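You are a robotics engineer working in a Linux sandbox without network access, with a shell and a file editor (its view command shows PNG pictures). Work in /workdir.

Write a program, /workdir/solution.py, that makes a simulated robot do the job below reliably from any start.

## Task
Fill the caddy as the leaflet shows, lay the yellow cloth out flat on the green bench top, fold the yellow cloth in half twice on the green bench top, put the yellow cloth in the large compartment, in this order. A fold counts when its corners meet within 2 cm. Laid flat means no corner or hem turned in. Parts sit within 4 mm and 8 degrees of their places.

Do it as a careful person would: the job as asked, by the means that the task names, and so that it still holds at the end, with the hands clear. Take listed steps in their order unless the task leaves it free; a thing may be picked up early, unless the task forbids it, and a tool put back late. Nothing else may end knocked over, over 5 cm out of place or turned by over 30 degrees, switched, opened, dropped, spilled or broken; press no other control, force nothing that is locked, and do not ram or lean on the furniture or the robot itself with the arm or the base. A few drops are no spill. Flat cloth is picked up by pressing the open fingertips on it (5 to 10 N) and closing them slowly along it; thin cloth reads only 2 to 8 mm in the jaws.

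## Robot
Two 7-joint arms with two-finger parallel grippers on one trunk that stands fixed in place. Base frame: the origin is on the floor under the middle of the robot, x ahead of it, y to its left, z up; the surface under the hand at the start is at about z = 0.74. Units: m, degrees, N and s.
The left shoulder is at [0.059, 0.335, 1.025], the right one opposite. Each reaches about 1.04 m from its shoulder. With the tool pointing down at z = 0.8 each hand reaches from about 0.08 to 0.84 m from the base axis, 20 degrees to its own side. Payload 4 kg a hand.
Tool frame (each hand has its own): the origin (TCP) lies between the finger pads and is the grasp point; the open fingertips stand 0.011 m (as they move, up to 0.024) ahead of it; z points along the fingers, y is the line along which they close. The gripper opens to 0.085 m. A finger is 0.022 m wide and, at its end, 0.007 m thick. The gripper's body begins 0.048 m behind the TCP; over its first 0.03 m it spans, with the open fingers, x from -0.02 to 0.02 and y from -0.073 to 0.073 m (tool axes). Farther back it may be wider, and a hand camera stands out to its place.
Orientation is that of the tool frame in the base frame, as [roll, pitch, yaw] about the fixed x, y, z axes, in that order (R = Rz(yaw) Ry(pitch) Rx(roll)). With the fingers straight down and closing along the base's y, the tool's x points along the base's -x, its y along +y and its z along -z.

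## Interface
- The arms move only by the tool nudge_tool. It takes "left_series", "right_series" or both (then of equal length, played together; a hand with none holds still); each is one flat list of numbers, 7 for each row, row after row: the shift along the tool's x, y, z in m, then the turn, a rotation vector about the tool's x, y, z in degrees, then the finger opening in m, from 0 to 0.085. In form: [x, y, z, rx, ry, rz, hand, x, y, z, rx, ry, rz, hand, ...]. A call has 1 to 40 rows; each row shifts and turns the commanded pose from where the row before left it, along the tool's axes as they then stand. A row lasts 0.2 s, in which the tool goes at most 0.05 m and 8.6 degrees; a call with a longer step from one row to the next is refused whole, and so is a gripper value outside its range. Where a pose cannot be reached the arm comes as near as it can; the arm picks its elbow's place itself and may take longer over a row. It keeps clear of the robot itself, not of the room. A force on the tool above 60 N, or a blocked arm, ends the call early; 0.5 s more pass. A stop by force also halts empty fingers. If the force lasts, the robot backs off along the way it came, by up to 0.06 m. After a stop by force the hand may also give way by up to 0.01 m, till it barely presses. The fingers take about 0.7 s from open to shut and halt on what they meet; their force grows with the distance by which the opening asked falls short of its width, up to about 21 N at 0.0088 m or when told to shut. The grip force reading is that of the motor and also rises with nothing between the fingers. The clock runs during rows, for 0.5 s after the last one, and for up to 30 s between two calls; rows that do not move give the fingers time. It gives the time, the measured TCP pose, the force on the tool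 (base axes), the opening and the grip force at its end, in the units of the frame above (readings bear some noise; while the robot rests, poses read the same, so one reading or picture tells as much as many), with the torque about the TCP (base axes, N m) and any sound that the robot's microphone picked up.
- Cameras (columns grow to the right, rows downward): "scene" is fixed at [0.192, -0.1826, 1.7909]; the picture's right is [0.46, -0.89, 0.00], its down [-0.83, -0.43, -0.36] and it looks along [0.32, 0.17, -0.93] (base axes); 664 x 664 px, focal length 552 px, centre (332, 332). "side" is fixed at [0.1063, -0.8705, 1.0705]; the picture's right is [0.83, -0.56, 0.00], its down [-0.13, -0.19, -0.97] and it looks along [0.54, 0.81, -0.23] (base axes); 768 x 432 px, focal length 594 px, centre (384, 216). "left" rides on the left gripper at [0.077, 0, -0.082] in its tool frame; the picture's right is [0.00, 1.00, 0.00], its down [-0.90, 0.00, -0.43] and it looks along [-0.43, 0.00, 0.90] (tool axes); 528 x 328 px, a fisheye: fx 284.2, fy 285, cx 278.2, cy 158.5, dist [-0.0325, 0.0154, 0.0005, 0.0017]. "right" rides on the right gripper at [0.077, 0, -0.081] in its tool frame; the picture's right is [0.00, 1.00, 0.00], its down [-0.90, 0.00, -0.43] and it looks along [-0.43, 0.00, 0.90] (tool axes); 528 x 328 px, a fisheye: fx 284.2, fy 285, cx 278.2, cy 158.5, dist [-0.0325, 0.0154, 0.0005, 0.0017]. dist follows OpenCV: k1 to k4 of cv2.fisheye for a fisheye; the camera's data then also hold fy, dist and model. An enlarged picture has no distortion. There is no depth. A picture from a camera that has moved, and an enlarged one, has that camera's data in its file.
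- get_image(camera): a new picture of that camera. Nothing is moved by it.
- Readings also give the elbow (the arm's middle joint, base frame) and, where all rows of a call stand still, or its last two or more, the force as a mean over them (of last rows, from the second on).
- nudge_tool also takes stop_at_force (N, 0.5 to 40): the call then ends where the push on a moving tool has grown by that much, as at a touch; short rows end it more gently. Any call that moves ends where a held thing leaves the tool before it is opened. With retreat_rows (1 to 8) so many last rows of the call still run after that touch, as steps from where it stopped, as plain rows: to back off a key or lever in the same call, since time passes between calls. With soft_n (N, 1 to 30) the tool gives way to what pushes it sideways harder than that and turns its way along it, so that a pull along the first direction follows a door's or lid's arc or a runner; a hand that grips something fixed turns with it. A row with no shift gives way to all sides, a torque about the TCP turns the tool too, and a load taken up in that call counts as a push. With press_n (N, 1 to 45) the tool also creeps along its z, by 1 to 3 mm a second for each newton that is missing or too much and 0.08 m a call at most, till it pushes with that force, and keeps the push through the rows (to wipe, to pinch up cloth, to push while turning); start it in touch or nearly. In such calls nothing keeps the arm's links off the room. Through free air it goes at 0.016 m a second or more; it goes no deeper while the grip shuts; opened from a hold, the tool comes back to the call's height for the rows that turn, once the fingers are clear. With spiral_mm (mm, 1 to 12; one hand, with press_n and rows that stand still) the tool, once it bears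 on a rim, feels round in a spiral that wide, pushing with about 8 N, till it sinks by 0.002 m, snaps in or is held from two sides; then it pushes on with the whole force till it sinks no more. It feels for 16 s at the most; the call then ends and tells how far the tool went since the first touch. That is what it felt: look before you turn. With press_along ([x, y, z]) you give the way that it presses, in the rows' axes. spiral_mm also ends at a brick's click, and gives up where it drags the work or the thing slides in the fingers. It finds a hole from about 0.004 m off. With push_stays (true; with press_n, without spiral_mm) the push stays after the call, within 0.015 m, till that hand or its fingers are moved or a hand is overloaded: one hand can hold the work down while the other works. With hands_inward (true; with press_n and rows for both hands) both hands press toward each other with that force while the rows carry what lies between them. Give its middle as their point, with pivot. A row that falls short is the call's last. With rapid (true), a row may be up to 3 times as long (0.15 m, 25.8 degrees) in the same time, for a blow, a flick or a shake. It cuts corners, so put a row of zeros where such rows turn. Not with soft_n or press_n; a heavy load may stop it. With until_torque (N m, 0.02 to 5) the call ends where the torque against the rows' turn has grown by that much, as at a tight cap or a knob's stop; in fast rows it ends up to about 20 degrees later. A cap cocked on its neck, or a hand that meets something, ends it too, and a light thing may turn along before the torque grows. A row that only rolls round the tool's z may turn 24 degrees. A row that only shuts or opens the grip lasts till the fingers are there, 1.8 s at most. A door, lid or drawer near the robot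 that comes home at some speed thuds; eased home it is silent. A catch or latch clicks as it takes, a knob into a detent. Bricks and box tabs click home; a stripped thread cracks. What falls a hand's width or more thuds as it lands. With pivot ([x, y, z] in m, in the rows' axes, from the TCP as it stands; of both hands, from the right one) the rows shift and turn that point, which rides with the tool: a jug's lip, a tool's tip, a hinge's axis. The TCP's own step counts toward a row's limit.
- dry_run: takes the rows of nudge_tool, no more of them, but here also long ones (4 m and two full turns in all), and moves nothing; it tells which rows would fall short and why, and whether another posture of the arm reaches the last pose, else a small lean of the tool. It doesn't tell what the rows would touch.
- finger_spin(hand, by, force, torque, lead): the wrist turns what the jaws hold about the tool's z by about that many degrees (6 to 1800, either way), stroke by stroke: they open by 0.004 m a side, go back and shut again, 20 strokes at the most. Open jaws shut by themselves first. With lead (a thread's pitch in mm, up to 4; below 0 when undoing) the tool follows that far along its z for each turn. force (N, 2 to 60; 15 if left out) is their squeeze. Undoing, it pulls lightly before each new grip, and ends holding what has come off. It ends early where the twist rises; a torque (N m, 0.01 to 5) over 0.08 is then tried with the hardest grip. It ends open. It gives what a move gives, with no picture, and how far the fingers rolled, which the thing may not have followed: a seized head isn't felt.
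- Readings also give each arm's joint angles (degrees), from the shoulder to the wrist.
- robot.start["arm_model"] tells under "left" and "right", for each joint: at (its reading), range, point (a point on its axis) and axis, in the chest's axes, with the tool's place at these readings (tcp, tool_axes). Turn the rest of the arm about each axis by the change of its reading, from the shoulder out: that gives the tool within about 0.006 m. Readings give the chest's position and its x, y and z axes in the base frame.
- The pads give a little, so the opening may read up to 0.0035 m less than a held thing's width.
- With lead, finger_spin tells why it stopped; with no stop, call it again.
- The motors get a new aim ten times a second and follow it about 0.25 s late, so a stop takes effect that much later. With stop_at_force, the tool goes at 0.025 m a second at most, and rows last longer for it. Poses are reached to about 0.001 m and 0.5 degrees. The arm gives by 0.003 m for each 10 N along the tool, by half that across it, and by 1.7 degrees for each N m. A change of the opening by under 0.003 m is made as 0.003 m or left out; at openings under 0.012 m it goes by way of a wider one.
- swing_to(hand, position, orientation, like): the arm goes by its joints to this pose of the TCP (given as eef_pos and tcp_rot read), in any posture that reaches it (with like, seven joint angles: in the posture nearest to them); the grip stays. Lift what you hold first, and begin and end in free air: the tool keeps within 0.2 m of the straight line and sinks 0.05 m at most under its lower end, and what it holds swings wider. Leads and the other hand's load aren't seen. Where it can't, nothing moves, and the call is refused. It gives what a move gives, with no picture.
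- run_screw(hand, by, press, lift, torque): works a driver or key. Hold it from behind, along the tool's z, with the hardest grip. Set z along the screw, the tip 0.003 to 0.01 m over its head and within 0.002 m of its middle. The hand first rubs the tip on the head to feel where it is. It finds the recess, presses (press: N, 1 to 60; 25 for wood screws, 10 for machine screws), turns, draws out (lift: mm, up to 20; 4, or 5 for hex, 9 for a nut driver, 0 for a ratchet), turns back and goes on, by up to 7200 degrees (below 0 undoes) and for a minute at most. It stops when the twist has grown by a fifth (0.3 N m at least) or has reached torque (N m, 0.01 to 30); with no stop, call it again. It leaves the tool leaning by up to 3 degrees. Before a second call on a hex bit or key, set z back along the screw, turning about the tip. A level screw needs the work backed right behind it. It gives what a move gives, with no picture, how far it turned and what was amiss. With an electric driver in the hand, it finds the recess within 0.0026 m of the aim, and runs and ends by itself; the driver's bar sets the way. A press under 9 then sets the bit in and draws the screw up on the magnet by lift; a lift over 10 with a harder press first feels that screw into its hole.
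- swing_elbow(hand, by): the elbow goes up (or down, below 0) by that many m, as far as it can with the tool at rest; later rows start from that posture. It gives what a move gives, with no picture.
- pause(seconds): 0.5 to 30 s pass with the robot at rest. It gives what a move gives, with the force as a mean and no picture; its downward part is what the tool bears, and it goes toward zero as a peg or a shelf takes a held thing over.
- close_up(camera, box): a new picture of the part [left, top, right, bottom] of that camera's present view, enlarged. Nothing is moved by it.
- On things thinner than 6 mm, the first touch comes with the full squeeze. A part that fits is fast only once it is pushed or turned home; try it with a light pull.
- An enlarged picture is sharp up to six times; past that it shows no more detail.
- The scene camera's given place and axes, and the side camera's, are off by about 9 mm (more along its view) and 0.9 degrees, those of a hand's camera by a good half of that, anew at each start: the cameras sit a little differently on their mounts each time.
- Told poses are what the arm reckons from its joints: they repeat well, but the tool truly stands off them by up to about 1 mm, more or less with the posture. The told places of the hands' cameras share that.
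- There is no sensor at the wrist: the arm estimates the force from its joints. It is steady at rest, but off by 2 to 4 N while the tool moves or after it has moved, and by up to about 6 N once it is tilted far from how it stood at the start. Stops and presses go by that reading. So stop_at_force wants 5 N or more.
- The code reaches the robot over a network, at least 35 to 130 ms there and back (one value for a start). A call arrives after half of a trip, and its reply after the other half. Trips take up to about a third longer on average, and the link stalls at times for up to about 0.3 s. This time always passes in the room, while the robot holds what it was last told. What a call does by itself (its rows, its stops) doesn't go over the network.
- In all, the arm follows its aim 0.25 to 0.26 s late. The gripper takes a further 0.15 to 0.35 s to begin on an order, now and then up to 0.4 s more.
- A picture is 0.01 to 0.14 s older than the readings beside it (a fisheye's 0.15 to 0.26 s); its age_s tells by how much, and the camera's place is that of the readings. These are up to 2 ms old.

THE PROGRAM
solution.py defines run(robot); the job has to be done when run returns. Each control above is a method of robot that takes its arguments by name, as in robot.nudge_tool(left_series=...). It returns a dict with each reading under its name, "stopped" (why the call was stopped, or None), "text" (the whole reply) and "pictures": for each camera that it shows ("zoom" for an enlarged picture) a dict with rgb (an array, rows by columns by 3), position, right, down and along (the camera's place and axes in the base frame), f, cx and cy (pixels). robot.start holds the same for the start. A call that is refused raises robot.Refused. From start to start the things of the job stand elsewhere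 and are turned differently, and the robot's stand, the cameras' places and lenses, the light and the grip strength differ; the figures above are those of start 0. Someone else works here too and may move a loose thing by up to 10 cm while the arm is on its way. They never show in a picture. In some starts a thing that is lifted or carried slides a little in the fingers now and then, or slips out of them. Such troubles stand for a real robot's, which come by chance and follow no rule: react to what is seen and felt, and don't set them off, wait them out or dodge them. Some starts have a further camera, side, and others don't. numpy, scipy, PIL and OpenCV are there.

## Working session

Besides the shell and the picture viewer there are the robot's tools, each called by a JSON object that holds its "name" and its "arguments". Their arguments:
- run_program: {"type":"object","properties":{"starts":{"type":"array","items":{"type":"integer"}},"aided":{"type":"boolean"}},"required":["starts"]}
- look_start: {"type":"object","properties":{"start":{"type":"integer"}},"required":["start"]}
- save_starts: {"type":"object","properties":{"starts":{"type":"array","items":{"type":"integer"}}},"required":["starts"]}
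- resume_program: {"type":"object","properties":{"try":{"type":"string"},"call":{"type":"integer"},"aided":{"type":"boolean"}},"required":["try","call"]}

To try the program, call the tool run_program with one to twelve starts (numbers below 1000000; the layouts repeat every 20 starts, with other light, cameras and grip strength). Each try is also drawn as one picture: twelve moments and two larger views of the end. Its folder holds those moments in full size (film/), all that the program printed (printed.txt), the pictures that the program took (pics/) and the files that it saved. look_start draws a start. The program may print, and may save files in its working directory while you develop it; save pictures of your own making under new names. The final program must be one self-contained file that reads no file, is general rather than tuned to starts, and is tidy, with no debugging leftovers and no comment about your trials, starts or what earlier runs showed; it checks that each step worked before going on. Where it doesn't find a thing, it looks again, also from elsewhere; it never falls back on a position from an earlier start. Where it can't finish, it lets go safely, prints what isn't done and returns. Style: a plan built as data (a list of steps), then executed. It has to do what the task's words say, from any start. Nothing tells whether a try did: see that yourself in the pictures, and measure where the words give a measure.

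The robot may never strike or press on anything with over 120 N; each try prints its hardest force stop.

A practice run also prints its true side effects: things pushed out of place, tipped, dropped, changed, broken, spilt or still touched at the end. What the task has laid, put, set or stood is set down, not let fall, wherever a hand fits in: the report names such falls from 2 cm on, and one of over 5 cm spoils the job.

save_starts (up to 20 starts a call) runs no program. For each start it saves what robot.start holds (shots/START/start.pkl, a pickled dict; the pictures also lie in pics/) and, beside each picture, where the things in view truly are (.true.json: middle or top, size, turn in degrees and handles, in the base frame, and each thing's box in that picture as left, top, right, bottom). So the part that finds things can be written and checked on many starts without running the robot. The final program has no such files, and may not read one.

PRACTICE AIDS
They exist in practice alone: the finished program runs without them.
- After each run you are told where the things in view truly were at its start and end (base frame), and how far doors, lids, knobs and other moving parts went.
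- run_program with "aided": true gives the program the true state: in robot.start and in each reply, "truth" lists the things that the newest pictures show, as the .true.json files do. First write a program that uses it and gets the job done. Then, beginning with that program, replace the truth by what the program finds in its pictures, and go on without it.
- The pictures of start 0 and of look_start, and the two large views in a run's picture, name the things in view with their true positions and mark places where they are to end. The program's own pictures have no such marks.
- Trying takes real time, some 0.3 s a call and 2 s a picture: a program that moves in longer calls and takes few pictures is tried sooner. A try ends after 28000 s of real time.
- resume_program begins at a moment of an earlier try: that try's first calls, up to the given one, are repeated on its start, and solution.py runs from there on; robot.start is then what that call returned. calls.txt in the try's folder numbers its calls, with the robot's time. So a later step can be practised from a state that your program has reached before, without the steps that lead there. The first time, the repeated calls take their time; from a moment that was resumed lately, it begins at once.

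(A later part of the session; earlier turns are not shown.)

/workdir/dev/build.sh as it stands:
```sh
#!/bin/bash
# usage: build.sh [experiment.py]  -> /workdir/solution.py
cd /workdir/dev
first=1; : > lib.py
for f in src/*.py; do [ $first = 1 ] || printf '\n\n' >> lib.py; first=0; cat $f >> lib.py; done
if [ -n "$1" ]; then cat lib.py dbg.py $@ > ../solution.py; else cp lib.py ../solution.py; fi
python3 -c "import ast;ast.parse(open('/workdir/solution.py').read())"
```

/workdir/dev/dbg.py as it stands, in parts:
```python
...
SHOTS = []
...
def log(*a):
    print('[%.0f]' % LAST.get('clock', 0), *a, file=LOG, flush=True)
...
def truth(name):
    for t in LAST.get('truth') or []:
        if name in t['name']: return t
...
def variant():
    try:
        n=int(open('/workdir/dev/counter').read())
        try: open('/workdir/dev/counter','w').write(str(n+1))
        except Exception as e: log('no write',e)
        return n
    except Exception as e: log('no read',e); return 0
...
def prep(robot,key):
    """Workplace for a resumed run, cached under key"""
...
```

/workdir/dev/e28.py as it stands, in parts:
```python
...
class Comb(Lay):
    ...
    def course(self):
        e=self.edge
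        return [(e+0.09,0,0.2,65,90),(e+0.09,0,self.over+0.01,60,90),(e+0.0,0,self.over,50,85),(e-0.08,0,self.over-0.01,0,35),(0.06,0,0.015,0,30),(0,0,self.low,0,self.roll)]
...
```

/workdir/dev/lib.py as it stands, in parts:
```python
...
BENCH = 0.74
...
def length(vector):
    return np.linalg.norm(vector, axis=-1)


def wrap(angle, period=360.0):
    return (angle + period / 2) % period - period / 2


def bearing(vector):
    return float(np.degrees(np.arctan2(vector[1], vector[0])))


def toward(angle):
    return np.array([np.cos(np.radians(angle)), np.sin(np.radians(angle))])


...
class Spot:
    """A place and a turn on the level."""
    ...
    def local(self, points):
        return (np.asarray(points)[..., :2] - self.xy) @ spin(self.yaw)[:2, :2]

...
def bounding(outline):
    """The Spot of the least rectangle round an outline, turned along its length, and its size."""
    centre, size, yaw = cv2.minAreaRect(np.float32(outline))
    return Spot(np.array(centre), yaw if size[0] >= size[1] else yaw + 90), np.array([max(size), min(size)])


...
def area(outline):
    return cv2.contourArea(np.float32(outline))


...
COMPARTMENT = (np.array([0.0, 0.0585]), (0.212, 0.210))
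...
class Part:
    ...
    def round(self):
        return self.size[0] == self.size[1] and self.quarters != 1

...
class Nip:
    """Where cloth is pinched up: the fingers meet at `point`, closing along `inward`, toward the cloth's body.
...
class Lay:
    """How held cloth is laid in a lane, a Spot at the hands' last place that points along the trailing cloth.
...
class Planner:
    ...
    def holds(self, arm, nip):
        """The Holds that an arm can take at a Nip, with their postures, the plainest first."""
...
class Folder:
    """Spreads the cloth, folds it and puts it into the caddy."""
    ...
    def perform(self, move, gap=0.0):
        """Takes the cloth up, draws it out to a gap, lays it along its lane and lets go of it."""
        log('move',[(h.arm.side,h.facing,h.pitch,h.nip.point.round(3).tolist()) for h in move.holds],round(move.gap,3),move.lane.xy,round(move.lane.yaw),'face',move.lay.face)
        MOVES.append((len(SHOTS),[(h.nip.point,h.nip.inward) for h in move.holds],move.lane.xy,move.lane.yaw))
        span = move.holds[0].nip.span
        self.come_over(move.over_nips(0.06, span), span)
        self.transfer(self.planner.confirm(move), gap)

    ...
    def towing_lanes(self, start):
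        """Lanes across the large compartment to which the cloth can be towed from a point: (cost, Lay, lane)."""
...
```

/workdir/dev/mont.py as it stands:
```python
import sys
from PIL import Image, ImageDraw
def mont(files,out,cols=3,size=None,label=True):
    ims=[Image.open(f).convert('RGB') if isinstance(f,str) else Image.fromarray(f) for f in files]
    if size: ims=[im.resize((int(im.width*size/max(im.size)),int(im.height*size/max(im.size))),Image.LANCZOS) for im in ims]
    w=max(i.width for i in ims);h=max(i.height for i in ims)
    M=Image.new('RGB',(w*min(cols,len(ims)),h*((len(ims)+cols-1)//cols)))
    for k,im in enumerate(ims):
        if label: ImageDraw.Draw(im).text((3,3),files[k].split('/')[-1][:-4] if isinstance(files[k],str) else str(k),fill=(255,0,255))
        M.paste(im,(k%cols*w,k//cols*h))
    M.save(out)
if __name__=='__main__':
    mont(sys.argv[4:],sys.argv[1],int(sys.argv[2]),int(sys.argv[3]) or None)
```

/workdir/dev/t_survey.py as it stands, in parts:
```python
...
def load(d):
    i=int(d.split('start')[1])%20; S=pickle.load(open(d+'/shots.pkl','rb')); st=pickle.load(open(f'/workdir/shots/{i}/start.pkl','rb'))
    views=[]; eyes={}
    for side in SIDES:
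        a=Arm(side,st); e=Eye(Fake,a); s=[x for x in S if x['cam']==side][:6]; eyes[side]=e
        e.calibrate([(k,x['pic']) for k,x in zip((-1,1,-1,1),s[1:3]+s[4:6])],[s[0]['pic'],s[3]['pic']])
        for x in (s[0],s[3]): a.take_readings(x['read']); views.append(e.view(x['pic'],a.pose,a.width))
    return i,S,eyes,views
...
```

```bash
cd /workdir/runs; for d in 12[1-9]_* 13[0-4]_* 13[6-9]_* 14[0-4]_* 14[6-9]_* 151_*; do [ -f $d/log.txt ] && echo $d $(date -r $d/calls.txt +%T) calls $(wc -l < $d/calls.txt) first $(head -1 $d/log.txt | cut -d' ' -f1) last $(tail -1 $d/log.txt | cut -d' ' -f1); done | grep -v "^125"; for f in 12[035]_*/log.txt 135_*/log.txt 141*/log.txt 145_*/log.txt 149*/log.txt 150*/log.txt; do echo $(dirname $f) $(awk '/STEP put the cloth in|caddy \(/{s=1} s&&/gathered/{g=g" "$3$4} /STEP lay|STEP fold/{s=0;g=""} END{print g}' $f); done | awk 'NF>1' | cut -c1-220
```

```text
121_start46 00:00:00 calls 271 first [509] last [556]
122_start46 00:00:00 calls 256 first [496] last [540]
123_start46 00:00:00 calls 276 first [496] last
124_start122 00:00:00 calls 13 first [21] last [41]
126_start46 00:00:00 calls 256 first [496] last [558]
127_start46 00:00:00 calls 251 first [496] last [541]
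128_start46 00:00:00 calls 251 first [496] last [536]
129_start46 00:00:00 calls 251 first [496] last [538]
130_start46 00:00:00 calls 270 first [496] last [564]
131_start46 00:00:00 calls 269 first [496] last [563]
132_start46 00:00:00 calls 255 first [496] last [558]
133_start46 00:00:00 calls 257 first [496] last [561]
134_start46 00:00:00 calls 256 first [496] last [556]
136_start46 00:00:00 calls 301 first [491] last [636]
137_start46 00:00:00 calls 266 first [496] last [552]
138_start46 00:00:00 calls 266 first [491] last [551]
139_start46 00:00:00 calls 266 first [491] last [551]
140_start46 00:00:00 calls 266 first [491] last [547]
141_start46 00:00:00 calls 282 first [491] last [614]
142_start46 00:00:00 calls 260 first [491] last [550]
143_start46 00:00:00 calls 260 first [491] last [550]
144_start46 00:00:00 calls 259 first [491] last [550]
146_start154 00:00:00 calls 344 first [638] last
147_start154 00:00:00 calls 313 first [604] last
148_start154 00:00:00 calls 360 first [604] last [856]
149_start154 00:00:00 calls 360 first [604] last [845]
151_start154 00:00:00 calls 350 first [604] last [814]
135_start137 [0.0032][0.0032]
135_start140 [0.0036][0.0036]
135_start147 [0.0][0.0] [0.0029][0.0029]
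141_start46 [0.0047][0.0027]
145_start149 [0.0052][0.0052]
145_start150 [0.0019][0.0019] [0.0027][0.0027]
145_start151 [0.0043][0.0043]
145_start154 [0.003][0.003]
149_start154 [0.0034][0.0034]
150_start165 [0.0052][0.0052]
150_start169 [0.0064][0.0061]
150_start170 [0.0045][0.0045]
```

```bash
cd /workdir/dev; python - <<'E'
import pickle
from lib import *
S,M=pickle.load(open('/workdir/runs/151_start154/sheets.pkl','rb'))
s=S[4]; sp,size=bounding(s['line']); print(sp,size,s['truth']['own_corners'],M[-1])
for t in (45,135,225,315):
    d=toward(sp.yaw+t); k=np.argmax(s['line']@d); print(t,round(sp.yaw+t),s['line'][k].round(4))
E
sed -n '/^def exp/,$p' dbg.py; cat counter
```

```text
Spot(xy=array([0.67144144, 0.10288655]), yaw=0.0) [0.15488297 0.15156871] [[0.743, 0.167, 0.743], [0.749, 0.166, 0.741], [0.733, 0.169, 0.767], [0.738, 0.177, 0.741]] (20, [(array([0.67144144, 0.0591457 ]), array([6.123234e-17, 1.000000e+00]))], array([ 0.5962997 , -0.34340666]), np.float64(434.47470827421336))
45 45 [0.7377 0.1757]
135 135 [0.5946 0.1777]
225 225 [0.5955 0.0285]
315 315 [0.7443 0.0295]
def exp(f):
    def run(robot):
        robot=Spy(robot)
        try: f(robot)
        except Exception:
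            import traceback; log(traceback.format_exc())
        finally: save_shots()
    return run
def watch(place,arm,target,heading,dist=0.3,pitches=(62,55,48,40)):
    for pitch in pitches:
        for turn in (0,10,-10,20,-20,35,-35,50,-50):
            p=viewing_pose(np.array(target),dist,heading+turn,pitch)
            if arm.posture(p) is not None and p.pos[2]>BENCH+0.04 and any(map(arm.can_run,arm.routes(p,CRUISE))):
                place.reach(arm,p,opening=0.085,still=2); log('watch',pitch,turn); return
    log('no watch')
def peek(place,arm,p,r=0.1):
    v=View({**CAMERA_AXES,'position':CAMERA_PLACE,'rgb':np.zeros((328,528,3)),'f':284,'cx':278,'cy':158,'model':'fisheye','dist':[-0.0325,0.0154,0.0005,0.0017]})
    q=(np.array(p)-arm.pose.pos)@arm.pose.axes; u=v.project(q); k=r*284/length(q-CAMERA_PLACE)
    place.rig.robot.close_up(camera=arm.side,box=[float(x) for x in np.clip((u[0]-k,u[1]-k*0.7,u[0]+k,u[1]+k*0.7),0,(528,328,528,328))])
1
```

```bash
cd /workdir/dev; grep -n "^STOW\|^FAR_STOW" src_bak_0353/80_cloth.py; sed -n '/def towing_lanes/,/def slide_to_caddy/p;/def quarter/,/^$/p;/def stow/,/^$/p' src_bak_0353/80_cloth.py
```

```text
16:STOW = Lay(0.18, 0.21, course=((0.3, 0, 0.06, 0, 35), (0.2, 0, 0.06, 0, 35), (0.1, 0, 0.045, 0, 30), (0, 0, 0.019, 0, 13)))
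17:FAR_STOW = Lay(0.18, 0.21, course=(*STOW.course[:2], (0.1, 0, 0.045, 0, 15), (0, 0, 0.019, 0, 0)))
    def quarter(self, slack=0.0):
        """The twice folded cloth's Spot, which points from its closed corner to its open one, and the former's tip."""
        sheet = self.expect(4, slack=slack)
        inward = min((toward(sheet.spot.yaw + turn) for turn in (45, 135, 225, 315)), key=lambda way: way @ self.closed)
        tip = sheet.spot.place(np.sign(sheet.spot.local(sheet.spot.xy - inward)) * sheet.size / 2)
        self.closed = -inward
        return Spot(sheet.spot.xy, bearing(inward)), tip + inward * np.min((sheet.line - tip) @ inward)

    def towing_lanes(self, start):
        """Lanes along the large compartment's diagonals to which the cloth can be towed from a point: (cost, Lay, lane)."""
        caddy, lanes = self.bench.caddy, []
        middle = caddy.place(COMPARTMENT[0])
        for turn, skew in itertools.product((45, 135, 225, 315), (0, 7, -7, 14, -14)):
            yaw = caddy.yaw + turn + skew + VEER * self.hand
            lane = Spot(middle - 0.08 * toward(yaw - VEER * self.hand), yaw)
            head = lane.place(STOW.course[0][:2])
            path = np.vstack([np.linspace(start, head, 10), np.linspace(head, middle, 5)])
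            room = min(self.bench.leaflet.gap(path).min() - 0.04, self.bench.inset(path).min())
            bend = abs(wrap(bearing(start - head) - yaw))
            if room > 0.02 and bend < 100:
                cost = bend / 200 + abs(skew) / 80 + 6 * max(0.1 - room, 0)
                lanes += [(cost, STOW, lane), (cost + 0.25, FAR_STOW, lane)]
        return lanes

    def plan_tow(self, tip, inward):
        """The Tow that takes the folded cloth by its closed corner into the large compartment, or None."""
        nip = Nip(tip + 0.03 * inward, inward, slant=8 * self.hand, span=0.041, wad=(0.0025, 0.012), press=9)
        return self.planner.move((nip,), 0.0, lambda _: self.towing_lanes(nip.point), Tow)

    def slide_to_caddy(self):
    def stow(self):
        """Takes the folded cloth by its closed corner and tows it over the wall into the large compartment."""
        self.place.sight_caddy()
        self.sheet = None
        spot, tip = self.quarter(0.004)
        move = self.plan_tow(tip, toward(spot.yaw))
        if move is None:
            self.slide_to_caddy()
            raise Mishap("it lay out of reach")
        self.perform(move)
```

```bash
cd /workdir/dev; cat > e52.py <<'E'
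def report(robot,tag,yaw):
    robot.get_image(camera='scene'); t=truth('cloth')
    if t is None: log(tag,'unseen'); return
    c=np.array(t['own_corners']); lane=Spot(c[1,:2],yaw); q=np.int32(np.round(1000*np.c_[lane.local(c),c[:,2]-BENCH]))
    log(tag,q.tolist(),'xy',int(max(length((p-r)[:2]) for p in q for r in q)),'3d',int(max(length(p-r) for p in q for r in q)),'top',round(1000*(t['top_z']-BENCH)),'shot',len(SHOTS),'call',robot.n)
OLD = Lay(0.18, 0.21, course=((0.3, 0, 0.06, 0, 35), (0.2, 0, 0.06, 0, 35), (0.1, 0, 0.045, 0, 30), (0, 0, 0.019, 0, 13)))
def old_lanes(self,start,back=0.08):
    caddy, lanes = self.bench.caddy, []
    middle = caddy.place(COMPARTMENT[0])
    for turn, skew in itertools.product((45, 135, 225, 315), (0, 7, -7, 14, -14)):
        yaw = caddy.yaw + turn + skew
        lane = Spot(middle - back * toward(yaw), yaw)
        head = lane.place(OLD.course[0][:2])
        bend = abs(wrap(bearing(start - head) - yaw))
        if bend < 100: lanes += [(bend / 200 + abs(skew) / 80, OLD, lane)]
    return lanes
VARIANTS=[('apex',0.03,3,18),('mid',0.052,2,16),('apex',0.04,3,16),('mid',0.03,3,18)]
@exp
def run(robot):
    place=prep(robot,'154'); F=Folder(place); F.where=Spot(np.array([0.67,0.1]),90.0)
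    place.bench.caddy=Spot(np.array([0.558,-0.268]),place.bench.caddy.yaw)
    kind,depth,roll,press=VARIANTS[variant()]; log(kind,depth,roll,press,'before [[1,6,3],[0,0,1],[2,16,27],[10,12,1]]')
    if kind=='apex':
        inward=toward(45); nip=Nip(np.array([0.5955,0.0285])+depth*inward,inward,span=depth+0.011,wad=(0.0015,0.02),roll=roll,press=press)
        move=F.planner.move((nip,),0.0,lambda _: old_lanes(F,nip.point),Tow); off=45
    else:
        inward=toward(90); nip=Nip(np.array([0.6714,0.0291])+depth*inward,inward,span=depth+0.011,wad=(0.0015,0.02),roll=roll,press=press)
        move=F.planner.move((nip,),0.0,lambda _: F.towing_lanes(nip.point),Tow); off=0
    p=F.pinch
    def pinch(m):
        p(m); robot.get_image(camera=m.holds[0].arm.side); report(robot,'pinched',90)
    F.pinch=pinch
    F.perform(move); robot.get_image(camera='right')
    report(robot,'stowed',F.last.lane.yaw+off)
E
echo 0 > counter; ./build.sh e52.py
```

```text
(no output)
```

{"name": "resume_program", "arguments": {"try": "151_start154", "call": 334, "aided": true}}

```text
start 154: the program ran to its end; ended at 812 s after 14 calls; force stops 0; side effects: none; picture: runs/152_start154/film.png
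truly, at the start (base frame, m): wooden caddy middle [0.56, -0.269, 0.755], turned -118.0 degrees; divider middle [0.44, 0.359, 0.758], turned -98.0 degrees; cream shoe brush middle [0.553, 0.068, 0.759], turned 125.0 degrees; black shoe brush middle [0.518, 0.298, 0.759], turned -97.0 degrees; round dauber middle [0.484, 0.185, 0.758], turned 17.0 degrees; red wax tin middle [0.378, 0.358, 0.752], turned -162.0 degrees; yellow cloth middle [0.746, 0.346, 0.76], its own corners [[0.718, 0.352, 0.741], [0.755, 0.258, 0.742], [0.758, 0.422, 0.744], [0.704, 0.443, 0.742]], 26% lying open; green bench top top [0.68, 0.0, 0.74], turned -90.0 degrees; large compartment top [0.612, -0.297, 0.746], turned -118.0 degrees
truly, at the end (base frame, m): wooden caddy middle [0.558, -0.268, 0.755], turned -118.0 degrees; divider middle [0.512, -0.242, 0.764], turned -118.0 degrees; cream shoe brush middle [0.493, -0.201, 0.765], turned 62.0 degrees; black shoe brush middle [0.448, -0.177, 0.765], turned -118.0 degrees; round dauber middle [0.448, -0.287, 0.764], turned -11.0 degrees; red wax tin middle [0.404, -0.263, 0.758], turned -168.0 degrees; yellow cloth middle [0.638, -0.291, 0.751], its own corners [[0.648, -0.195, 0.757], [0.652, -0.196, 0.757], [0.638, -0.205, 0.773], [0.633, -0.192, 0.748]], 27% lying open; green bench top top [0.68, 0.0, 0.74], turned -90.0 degrees; large compartment top [0.61, -0.295, 0.746], turned -118.0 degrees
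```

```bash
cd /workdir; cat runs/152_start154/log.txt | cut -c1-200; cat dev/counter
```

```text
[786] apex 0.03 3 18 before [[1,6,3],[0,0,1],[2,16,27],[10,12,1]]
[786] move [('right', 1, 0, [0.617, 0.05])] 0.0 [ 0.6337 -0.3715] 467 face 1
[797]   gathered [0.0042] [0.0042]
[798]   lifted [] [0.0034]
[798] pinched [[1, 5, 3], [0, 0, 1], [2, 16, 27], [12, 10, 1]] xy 16 3d 30 top 50 shot 2 call 7
[808]   laid [0.0042] [ 0. -0.  3.]
[812] stowed [[4, 1, 17], [0, 0, 17], [8, 14, 33], [19, 5, 8]] xy 19 3d 28 top 36 shot 4 call 14
1
```

{"name": "resume_program", "arguments": {"try": "151_start154", "call": 334, "aided": true}}

```text
start 154: the program ran to its end; ended at 813 s after 14 calls; force stops 0; side effects: none; picture: runs/153_start154/film.png
truly, at the start (base frame, m): wooden caddy middle [0.56, -0.269, 0.755], turned -118.0 degrees; divider middle [0.44, 0.359, 0.758], turned -98.0 degrees; cream shoe brush middle [0.553, 0.068, 0.759], turned 125.0 degrees; black shoe brush middle [0.518, 0.298, 0.759], turned -97.0 degrees; round dauber middle [0.484, 0.185, 0.758], turned 17.0 degrees; red wax tin middle [0.378, 0.358, 0.752], turned -162.0 degrees; yellow cloth middle [0.746, 0.346, 0.76], its own corners [[0.718, 0.352, 0.741], [0.755, 0.258, 0.742], [0.758, 0.422, 0.744], [0.704, 0.443, 0.742]], 26% lying open; green bench top top [0.68, 0.0, 0.74], turned -90.0 degrees; large compartment top [0.612, -0.297, 0.746], turned -118.0 degrees
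truly, at the end (base frame, m): wooden caddy middle [0.558, -0.268, 0.755], turned -118.0 degrees; divider middle [0.512, -0.242, 0.764], turned -118.0 degrees; cream shoe brush middle [0.493, -0.201, 0.765], turned 62.0 degrees; black shoe brush middle [0.448, -0.177, 0.765], turned -118.0 degrees; round dauber middle [0.448, -0.287, 0.764], turned -11.0 degrees; red wax tin middle [0.404, -0.263, 0.758], turned -168.0 degrees; yellow cloth middle [0.603, -0.305, 0.752], its own corners [[0.671, -0.234, 0.751], [0.677, -0.232, 0.747], [0.676, -0.265, 0.769], [0.661, -0.229, 0.75]], 25% lying open; green bench top top [0.68, 0.0, 0.74], turned -90.0 degrees; large compartment top [0.61, -0.295, 0.746], turned -118.0 degrees
```

{"name": "resume_program", "arguments": {"try": "151_start154", "call": 334, "aided": true}}

```text
start 154: the program ran to its end; ended at 813 s after 14 calls; force stops 0; side effects: none; picture: runs/154_start154/film.png
truly, at the start (base frame, m): wooden caddy middle [0.56, -0.269, 0.755], turned -118.0 degrees; divider middle [0.44, 0.359, 0.758], turned -98.0 degrees; cream shoe brush middle [0.553, 0.068, 0.759], turned 125.0 degrees; black shoe brush middle [0.518, 0.298, 0.759], turned -97.0 degrees; round dauber middle [0.484, 0.185, 0.758], turned 17.0 degrees; red wax tin middle [0.378, 0.358, 0.752], turned -162.0 degrees; yellow cloth middle [0.746, 0.346, 0.76], its own corners [[0.718, 0.352, 0.741], [0.755, 0.258, 0.742], [0.758, 0.422, 0.744], [0.704, 0.443, 0.742]], 26% lying open; green bench top top [0.68, 0.0, 0.74], turned -90.0 degrees; large compartment top [0.612, -0.297, 0.746], turned -118.0 degrees
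truly, at the end (base frame, m): wooden caddy middle [0.558, -0.268, 0.755], turned -118.0 degrees; divider middle [0.512, -0.242, 0.764], turned -118.0 degrees; cream shoe brush middle [0.493, -0.201, 0.765], turned 62.0 degrees; black shoe brush middle [0.448, -0.177, 0.765], turned -118.0 degrees; round dauber middle [0.448, -0.287, 0.764], turned -11.0 degrees; red wax tin middle [0.404, -0.263, 0.758], turned -168.0 degrees; yellow cloth middle [0.634, -0.29, 0.75], its own corners [[0.637, -0.193, 0.753], [0.641, -0.191, 0.753], [0.624, -0.205, 0.772], [0.619, -0.193, 0.747]], 27% lying open; green bench top top [0.68, 0.0, 0.74], turned -90.0 degrees; large compartment top [0.61, -0.295, 0.746], turned -118.0 degrees
```

{"name": "resume_program", "arguments": {"try": "151_start154", "call": 334, "aided": true}}

```text
start 154: the program ran to its end; ended at 811 s after 14 calls; force stops 0; side effects: none; picture: runs/155_start154/film.png
truly, at the start (base frame, m): wooden caddy middle [0.56, -0.269, 0.755], turned -118.0 degrees; divider middle [0.44, 0.359, 0.758], turned -98.0 degrees; cream shoe brush middle [0.553, 0.068, 0.759], turned 125.0 degrees; black shoe brush middle [0.518, 0.298, 0.759], turned -97.0 degrees; round dauber middle [0.484, 0.185, 0.758], turned 17.0 degrees; red wax tin middle [0.378, 0.358, 0.752], turned -162.0 degrees; yellow cloth middle [0.746, 0.346, 0.76], its own corners [[0.718, 0.352, 0.741], [0.755, 0.258, 0.742], [0.758, 0.422, 0.744], [0.704, 0.443, 0.742]], 26% lying open; green bench top top [0.68, 0.0, 0.74], turned -90.0 degrees; large compartment top [0.612, -0.297, 0.746], turned -118.0 degrees
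truly, at the end (base frame, m): wooden caddy middle [0.558, -0.268, 0.755], turned -118.0 degrees; divider middle [0.512, -0.242, 0.764], turned -118.0 degrees; cream shoe brush middle [0.493, -0.201, 0.765], turned 62.0 degrees; black shoe brush middle [0.448, -0.177, 0.765], turned -118.0 degrees; round dauber middle [0.448, -0.287, 0.764], turned -11.0 degrees; red wax tin middle [0.404, -0.263, 0.758], turned -168.0 degrees; yellow cloth middle [0.613, -0.291, 0.75], its own corners [[0.695, -0.239, 0.75], [0.7, -0.239, 0.747], [0.697, -0.267, 0.769], [0.691, -0.23, 0.749]], 27% lying open; green bench top top [0.68, 0.0, 0.74], turned -90.0 degrees; large compartment top [0.61, -0.295, 0.746], turned -118.0 degrees
```

```bash
cd /workdir; cat runs/15[3-5]_start154/log.txt | cut -c1-200; cd dev; python - <<'E'
import pickle
from mont import mont
I=[]
for r in (152,153,154,155):
    S=pickle.load(open(f'/workdir/runs/{r}_start154/shots.pkl','rb')); I+=[s['pic']['rgb'] for s in S if s['cam']=='right']
mont(I,'/workdir/my/a.png',2,700)
E
```

```text
[786] mid 0.052 2 16 before [[1,6,3],[0,0,1],[2,16,27],[10,12,1]]
[786] move [('right', 1, 10, [0.671, 0.081])] 0.0 [ 0.5958 -0.3452] 434 face 1
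[797]   gathered [0.0072] [0.0053]
[799]   lifted [] [0.0034]
[799] pinched [[1, 5, 3], [0, 0, 1], [5, 16, 26], [14, 10, 1]] xy 17 3d 30 top 76 shot 2 call 7
[808]   laid [0.0034] [1. 1. 4.]
[813] stowed [[-4, 5, 11], [0, 0, 7], [-32, -8, 29], [-1, 16, 10]] xy 39 3d 43 top 36 shot 4 call 14
[786] apex 0.04 3 16 before [[1,6,3],[0,0,1],[2,16,27],[10,12,1]]
[786] move [('right', 1, 0, [0.624, 0.057])] 0.0 [ 0.6337 -0.3715] 467 face 1
[797]   gathered [0.0061] [0.0061]
[799]   lifted [] [0.0061]
[799] pinched [[1, 6, 3], [0, 0, 1], [1, 17, 27], [11, 11, 1]] xy 17 3d 31 top 53 shot 2 call 7
[809]   laid [0.0057] [-2.  1.  2.]
[813] stowed [[3, 4, 13], [0, 0, 13], [9, 20, 32], [19, 12, 7]] xy 22 3d 29 top 32 shot 4 call 14
[786] mid 0.03 3 18 before [[1,6,3],[0,0,1],[2,16,27],[10,12,1]]
[786] move [('right', 1, 0, [0.671, 0.059])] 0.0 [ 0.5958 -0.3452] 434 face 1
[796]   gathered [0.003] [0.0027]
[797]   lifted [] [0.0027]
[797] pinched [[2, 5, 3], [0, 0, 1], [-6, 13, 26], [13, 10, 1]] xy 19 3d 31 top 58 shot 2 call 7
[806]   laid [0.0027] [2. 1. 1.]
[811] stowed [[-1, 5, 10], [0, 0, 7], [-28, -5, 29], [6, 11, 9]] xy 37 3d 42 top 29 shot 4 call 14
```

View /workdir/my/a.png

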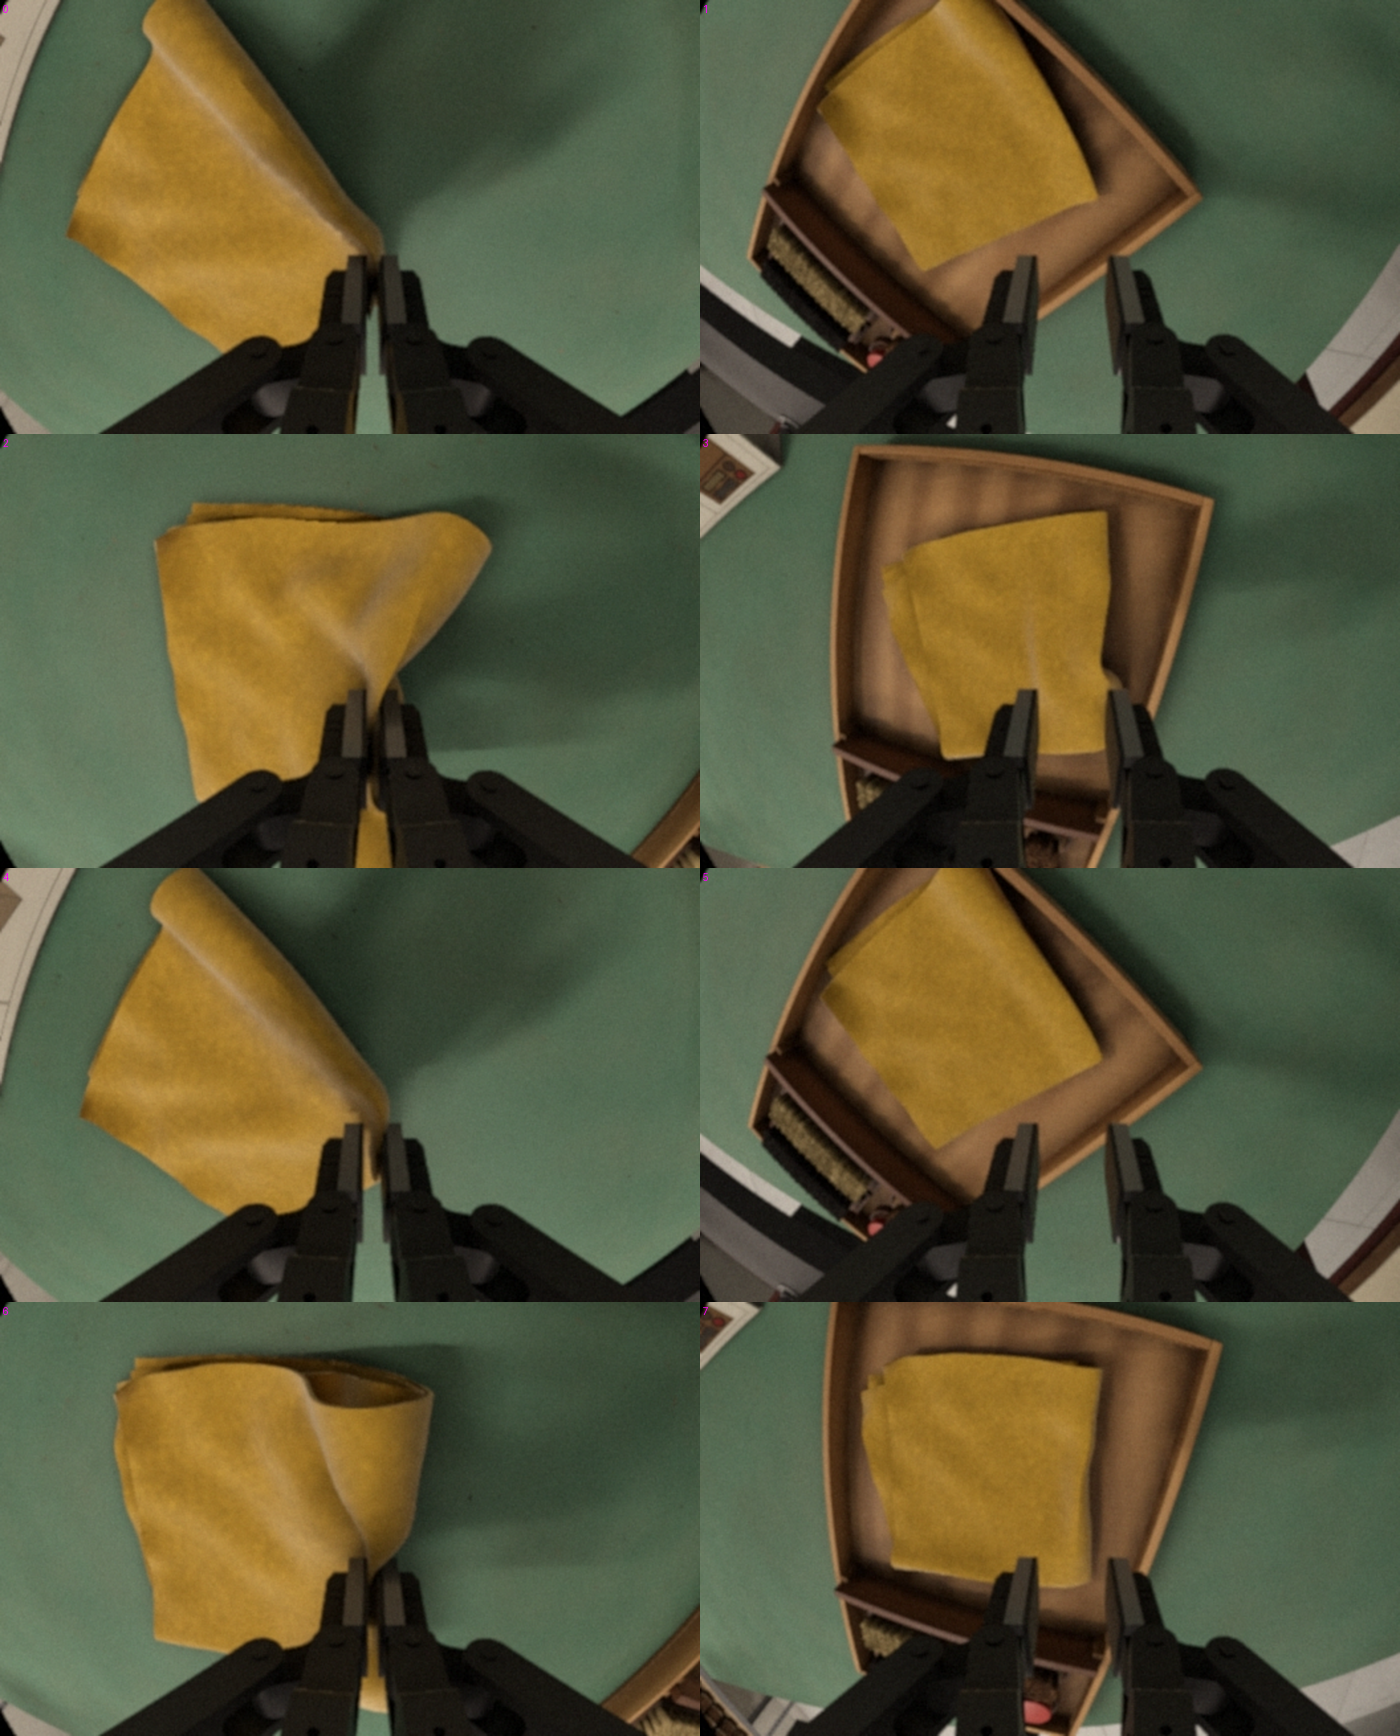

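```bash
cd /workdir/dev; diff src_bak_0353/80_cloth.py src/80_cloth.py; grep -n "VEER" src_bak_0353/*.py | head -3; cat > q4.py <<'E'
import pickle,glob,numpy as np,sys
from lib import *
rows=[]
for d in sorted(sum((glob.glob('/workdir/runs/'+a) for a in sys.argv[1:]),[])):
    try: S,M=pickle.load(open(d+'/sheets.pkl','rb'))
    except Exception: continue
    for i,s in enumerate(S):
        t=s['truth']
        if not t: continue
        c=np.array(t['own_corners']); sp,size=bounding(s['line'])
        if not (0.135<size.min() and size.max()<0.185): continue
        xy=max(length((p-r)[:2]) for p in c for r in c); d3=max(length(p-r) for p in c for r in c)
        if xy>0.07 or c[:,2].min()<0.738: continue
        fill=area(s['line'])/size.prod()
        rows.append((xy,d[14:],i,'caddy' if c[:,2].min()>0.7455 else 'bench',(size*1000).round(),round(fill,3),round(d3*1000)))
for r in sorted(rows,key=lambda r:r[0]): print(round(r[0]*1000),*r[1:])
E
python q4.py '13[5-9]*' '14*' '15*' | awk '{printf "%s%s", $0, (NR%2?"   |   ":"\n")}'
```

```text
16,18c16,17
< STOW = Lay(0.18, 0.21, course=((0.3, 0, 0.06, 0, 35), (0.2, 0, 0.06, 0, 35), (0.1, 0, 0.045, 0, 30), (0, 0, 0.019, 0, 13)))
< FAR_STOW = Lay(0.18, 0.21, course=(*STOW.course[:2], (0.1, 0, 0.045, 0, 15), (0, 0, 0.019, 0, 0)))
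< VEER = 10               # how far the towed cloth trails to one side, as one of its edges is the stiffest
---
> STOW = Lay(0.125, 0.147, course=((0.3, 0, 0.065, 0, 35), (0.17, 0, 0.065, 0, 35), (0.08, 0, 0.045, 0, 30), (0, 0, 0.017, 0, 13)))
> FAR_STOW = replace(STOW, course=(*STOW.course[:2], (0.08, 0, 0.045, 0, 15), (0, 0, 0.017, 0, 0)))
20a20
> ANY_DROOP = 0.06        # how much more where a corner hangs over the bench's end
53c53
<         self.closed = None              # the way from its middle to the side or corner that its folds have closed
---
>         self.closed = None              # the way from its middle to the side that its last fold has closed
182c182
<             self.misses += [hold.nip.point for hold in move.holds if hold.arm.width < hold.nip.wad[0]]
---
>             self.misses += [hold.nip.point for hold in move.holds if hold.arm.width <= hold.nip.wad[0]]
470c470,473
<                 self.closed = toward(yaw - 45 * self.hand)
---
>                 self.closed = toward(yaw)
>                 for side in (-self.hand, self.hand):
>                     edge = strip.place([0.022 - CLOTH_SIDE / 2, side * CLOTH_SIDE / 4])
>                     self.wipe([Lack(edge, toward(yaw - 90 * side), 0.03, True)])
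477c480
<         """The twice folded cloth's Spot, which points from its closed corner to its open one, and the former's tip."""
---
>         """The twice folded cloth's Spot, which points from its crease to its hems, and the middle of that crease."""
479,486c482,484
<         inward = min((toward(sheet.spot.yaw + turn) for turn in (45, 135, 225, 315)), key=lambda way: way @ self.closed)
<         tip = sheet.spot.place(np.sign(sheet.spot.local(sheet.spot.xy - inward)) * sheet.size / 2)
<         self.closed = -inward
<         return Spot(sheet.spot.xy, bearing(inward)), tip + inward * np.min((sheet.line - tip) @ inward)
< 
<     def plan_shift(self, start, goal):
<         """The Slide of the twice folded cloth between two Spots that point along its diagonal, or None."""
<         return self.plan_slide(replace(start, yaw=start.yaw + 45), replace(goal, yaw=goal.yaw + 45), WHOLE / 2)
---
>         spot = replace(sheet.spot, yaw=bearing(-self.closed) + wrap(sheet.spot.yaw - bearing(-self.closed), 90))
>         along, aside = spot.local(sheet.line).T
>         return spot, spot.place([along[np.abs(aside) < 0.02].min(), 0.0])
490c488
<         start, end = self.quarter(0.02)[0], self.bench.left_end()
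---
>         start, end = self.quarter(ANY_DROOP)[0], self.bench.left_end()
496c494
<             slide = bend and self.plan_shift(start, goal)
---
>             slide = bend and self.plan_slide(start, replace(goal, yaw=goal.yaw + 45 * self.hand), WHOLE / 2)
517c515
<         """Lanes along the large compartment's diagonals to which the cloth can be towed from a point: (cost, Lay, lane)."""
---
>         """Lanes across the large compartment to which the cloth can be towed from a point: (cost, Lay, lane)."""
520,522c518,520
<         for turn, skew in itertools.product((45, 135, 225, 315), (0, 7, -7, 14, -14)):
<             yaw = caddy.yaw + turn + skew + VEER * self.hand
<             lane = Spot(middle - 0.08 * toward(yaw - VEER * self.hand), yaw)
---
>         for turn, skew in itertools.product((0, 90, 180, 270), (0, 6, -6, 12, -12)):
>             yaw = caddy.yaw + turn + skew
>             lane = Spot(middle - 0.052 * toward(yaw), yaw)
528c526
<                 cost = bend / 200 + abs(skew) / 80 + 6 * max(0.1 - room, 0)
---
>                 cost = bend / 200 + abs(skew) / 80 + 6 * max(0.09 - room, 0)
532,534c530,533
<     def plan_tow(self, tip, inward):
<         """The Tow that takes the folded cloth by its closed corner into the large compartment, or None."""
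<         nip = Nip(tip + 0.03 * inward, inward, slant=8 * self.hand, span=0.041, wad=(0.0025, 0.012), press=9)
---
>     def plan_tow(self, crease, inward):
>         """The Tow that takes the folded cloth by its crease into the large compartment, or None."""
>         depth = 0.03 + 0.004 * (len(self.misses) % 3)
>         nip = Nip(crease + depth * inward, inward, span=depth + 0.011, wad=(0.0027, 0.012), roll=9, press=9)
538,539c537,538
<         """Slides the folded cloth to a clear place near the caddy and turns it with its closed corner ahead."""
<         start, _ = self.quarter(0.02)
---
>         """Slides the folded cloth to a clear place near the caddy and turns it with its crease ahead."""
>         start, _ = self.quarter(ANY_DROOP)
546,548c545,549
<                 berths.append((cost + abs(length(way) - 0.17) + 3 * max(0.16 - clear, 0), Spot(point, bearing(way))))
<         for _, berth in sorted(berths, key=lambda berth: berth[0])[:60:3]:
<             move = self.plan_tow(berth.place([-HALF_DIAGONAL, 0.0]), toward(berth.yaw)) and self.plan_shift(start, berth)
---
>                 berths.append((cost + abs(length(way) - 0.14) + 3 * max(0.15 - clear, 0), Spot(point, bearing(way))))
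>         berths = [berth for _, berth in sorted(berths, key=lambda berth: berth[0])]
>         for berth in berths[:30:3] + berths[30::12]:
>             move = (self.plan_tow(berth.place([-CLOTH_SIDE / 4, 0.0]), toward(berth.yaw))
>                     and self.plan_slide(start, berth, WHOLE / 2))
554c555
<         """Takes the folded cloth by its closed corner and tows it over the wall into the large compartment."""
---
>         """Takes the folded cloth by its crease and tows it over the wall into the large compartment."""
557,558c558,559
<         spot, tip = self.quarter(0.004)
<         move = self.plan_tow(tip, toward(spot.yaw))
---
>         spot, crease = self.quarter(0.004)
>         move = self.plan_tow(crease, toward(spot.yaw))
src_bak_0353/80_cloth.py:18:VEER = 10               # how far the towed cloth trails to one side, as one of its edges is the stiffest
src_bak_0353/80_cloth.py:521:            yaw = caddy.yaw + turn + skew + VEER * self.hand
src_bak_0353/80_cloth.py:522:            lane = Spot(middle - 0.08 * toward(yaw - VEER * self.hand), yaw)
5 150_start171 11 bench [153. 151.] 0.98 7   |   5 150_start171 13 bench [153. 151.] 0.965 8
6 150_start171 8 caddy [152. 152.] 0.963 14   |   6 150_start161 15 caddy [151. 149.] 0.962 9
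6 150_start171 14 bench [153. 151.] 0.957 8   |   6 150_start171 16 bench [152. 151.] 0.956 8
6 150_start171 17 bench [152. 151.] 0.955 7   |   6 150_start171 15 bench [152. 151.] 0.963 8
6 150_start171 12 bench [152. 149.] 0.977 8   |   7 135_start137 7 bench [153. 151.] 0.965 7
7 150_start165 15 caddy [162. 158.] 0.898 11   |   7 149_start154 6 bench [153. 152.] 0.967 16
8 135_start137 8 caddy [158. 157.] 0.926 8   |   9 150_start165 14 bench [153. 153.] 0.962 13
10 150_start169 11 bench [152. 152.] 0.95 14   |   10 141_start46 2 bench [156. 152.] 0.959 16
10 144_start46 2 bench [156. 150.] 0.956 15   |   10 137_start46 1 bench [153. 152.] 0.965 17
10 150_start169 13 bench [153. 151.] 0.964 12   |   10 150_start168 23 bench [152. 149.] 0.95 23
11 150_start165 12 bench [156. 152.] 0.937 23   |   11 139_start46 1 bench [152. 152.] 0.974 17
11 141_start46 3 bench [153. 151.] 0.971 16   |   11 145_start149 17 caddy [162. 157.] 0.912 21
11 142_start46 2 bench [158. 149.] 0.948 17   |   12 136_start46 2 bench [156. 155.] 0.937 14
12 150_start163 15 bench [152. 149.] 0.956 13   |   13 136_start46 3 bench [156. 153.] 0.93 14
13 141_start46 4 caddy [157. 153.] 0.96 21   |   13 150_start163 16 bench [149. 147.] 0.953 13
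13 150_start163 17 bench [149. 147.] 0.957 13   |   13 145_start153 22 caddy [181. 163.] 0.823 22
13 145_start153 23 caddy [180. 177.] 0.797 22   |   13 135_start136 8 bench [154. 150.] 0.946 25
13 135_start136 9 bench [155. 151.] 0.934 25   |   13 140_start46 1 bench [154. 150.] 0.961 18
14 149_start154 4 bench [153. 152.] 0.964 29   |   14 138_start46 1 bench [156. 154.] 0.95 16
14 135_start146 20 bench [153. 149.] 0.922 18   |   14 135_start146 21 bench [151. 148.] 0.927 18
15 150_start170 10 bench [156. 152.] 0.954 21   |   15 151_start154 3 bench [155. 154.] 0.962 30
15 145_start157 30 bench [154. 151.] 0.946 19   |   15 135_start136 22 bench [152. 151.] 0.913 17
15 135_start136 23 bench [152. 150.] 0.915 17   |   16 135_start146 12 bench [153. 149.] 0.963 20
16 145_start149 15 bench [156. 151.] 0.951 25   |   16 151_start154 4 bench [155. 152.] 0.963 31
16 135_start146 13 caddy [164. 151.] 0.915 24   |   16 135_start146 14 caddy [164. 155.] 0.922 24
17 145_start152 13 caddy [164. 163.] 0.864 20   |   17 145_start152 14 caddy [166. 164.] 0.874 20
17 145_start149 16 bench [156. 152.] 0.96 25   |   17 145_start153 21 caddy [153. 152.] 0.96 17
17 150_start163 13 bench [152. 149.] 0.946 26   |   17 143_start46 2 bench [157. 149.] 0.944 20
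17 135_start140 16 caddy [162. 157.] 0.931 19   |   18 135_start147 10 caddy [164. 163.] 0.903 24
19 145_start153 20 caddy [158. 150.] 0.94 19   |   19 150_start170 12 bench [156. 152.] 0.958 19
19 150_start168 11 bench [155. 152.] 0.916 25   |   19 150_start168 12 bench [157. 154.] 0.915 25
21 135_start140 15 bench [155. 154.] 0.946 22   |   21 149_start154 7 caddy [172. 160.] 0.889 26
22 135_start147 8 bench [158. 157.] 0.949 23   |   22 135_start147 9 bench [157. 156.] 0.938 23
22 145_start148 8 bench [159. 150.] 0.926 31   |   22 145_start148 9 bench [155. 151.] 0.947 31
23 150_start170 13 caddy [162. 158.] 0.938 23   |   25 147_start154 3 bench [166. 161.] 0.879 29
26 150_start169 14 caddy [170. 151.] 0.903 26   |   26 150_start164 14 bench [160. 151.] 0.91 27
26 150_start164 15 bench [156. 153.] 0.904 27   |   26 135_start144 9 bench [160. 151.] 0.92 32
26 135_start144 10 bench [161. 151.] 0.921 32   |   27 145_start151 16 caddy [159. 159.] 0.913 27
27 145_start150 19 caddy [158. 154.] 0.937 39   |   27 145_start157 6 bench [158. 151.] 0.928 31
27 145_start157 7 bench [153. 152.] 0.953 31   |   28 135_start141 16 bench [166. 148.] 0.968 30
28 135_start141 17 bench [166. 149.] 0.96 30   |   28 150_start160 19 bench [155. 152.] 0.921 29
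28 150_start160 20 bench [151. 149.] 0.946 29   |   28 145_start150 18 bench [151. 150.] 0.955 32
29 145_start150 17 bench [150. 148.] 0.976 33   |   29 150_start168 27 bench [156. 155.] 0.893 29
29 145_start150 16 bench [151. 149.] 0.968 33   |   29 145_start151 15 bench [153. 153.] 0.941 29
31 145_start151 14 bench [156. 151.] 0.935 31   |   31 150_start162 24 bench [155. 148.] 0.943 33
31 135_start142 7 bench [168. 150.] 0.88 31   |   31 135_start142 8 bench [166. 156.] 0.866 31
31 150_start171 19 bench [156. 150.] 0.963 32   |   33 151_start154 5 caddy [169. 164.] 0.885 40
34 145_start158 22 bench [153. 151.] 0.939 40   |   34 135_start139 21 bench [159. 158.] 0.916 35
34 135_start139 22 bench [159. 158.] 0.916 35   |   35 150_start168 28 bench [155. 146.] 0.785 35
35 135_start145 9 bench [169. 158.] 0.876 36   |   35 145_start155 30 bench [155. 155.] 0.9 35
35 145_start155 31 bench [155. 155.] 0.899 35   |   35 145_start159 13 bench [153. 149.] 0.961 36
35 145_start159 12 bench [155. 149.] 0.949 36   |   36 145_start159 15 bench [153. 150.] 0.952 37
36 145_start159 14 bench [156. 148.] 0.95 37   |   37 135_start139 12 bench [166. 152.] 0.965 37
37 135_start139 13 bench [167. 152.] 0.956 37   |   37 135_start145 8 bench [170. 158.] 0.872 40
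37 135_start145 6 bench [174. 162.] 0.865 41   |   37 135_start145 7 bench [172. 159.] 0.862 41
37 145_start152 11 bench [152. 151.] 0.945 38   |   38 145_start154 19 bench [151. 150.] 0.968 52
38 145_start155 29 bench [158. 151.] 0.939 38   |   38 145_start152 12 bench [155. 152.] 0.943 39
39 145_start158 25 bench [154. 151.] 0.934 47   |   39 145_start158 26 bench [154. 151.] 0.934 47
40 145_start158 24 bench [154. 151.] 0.943 48   |   40 145_start158 23 bench [155. 149.] 0.963 48
41 145_start148 25 bench [168. 154.] 0.887 42   |   42 145_start154 20 bench [157. 149.] 0.947 54
44 145_start154 10 bench [158. 152.] 0.923 44   |   44 145_start154 11 bench [154. 151.] 0.947 44
44 145_start154 9 bench [158. 151.] 0.932 44   |   45 150_start160 21 bench [160. 150.] 0.881 45
46 145_start154 21 caddy [154. 150.] 0.95 54   |   47 135_start138 11 bench [166. 164.] 0.802 50
47 135_start138 9 bench [167. 157.] 0.936 47   |   47 135_start138 10 bench [168. 156.] 0.934 47
49 135_start142 20 bench [173. 154.] 0.939 49   |   49 135_start142 21 bench [169. 155.] 0.933 49
52 145_start155 15 bench [159. 149.] 0.919 53   |   52 145_start155 16 bench [153. 149.] 0.953 53
52 135_start145 11 bench [175. 158.] 0.88 52   |   54 145_start148 23 bench [157. 152.] 0.893 54
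54 145_start148 24 bench [155. 152.] 0.912 54   |   60 150_start161 18 bench [169. 153.] 0.87 60
69 150_start164 16 bench [166. 153.] 0.852 70   |   
```

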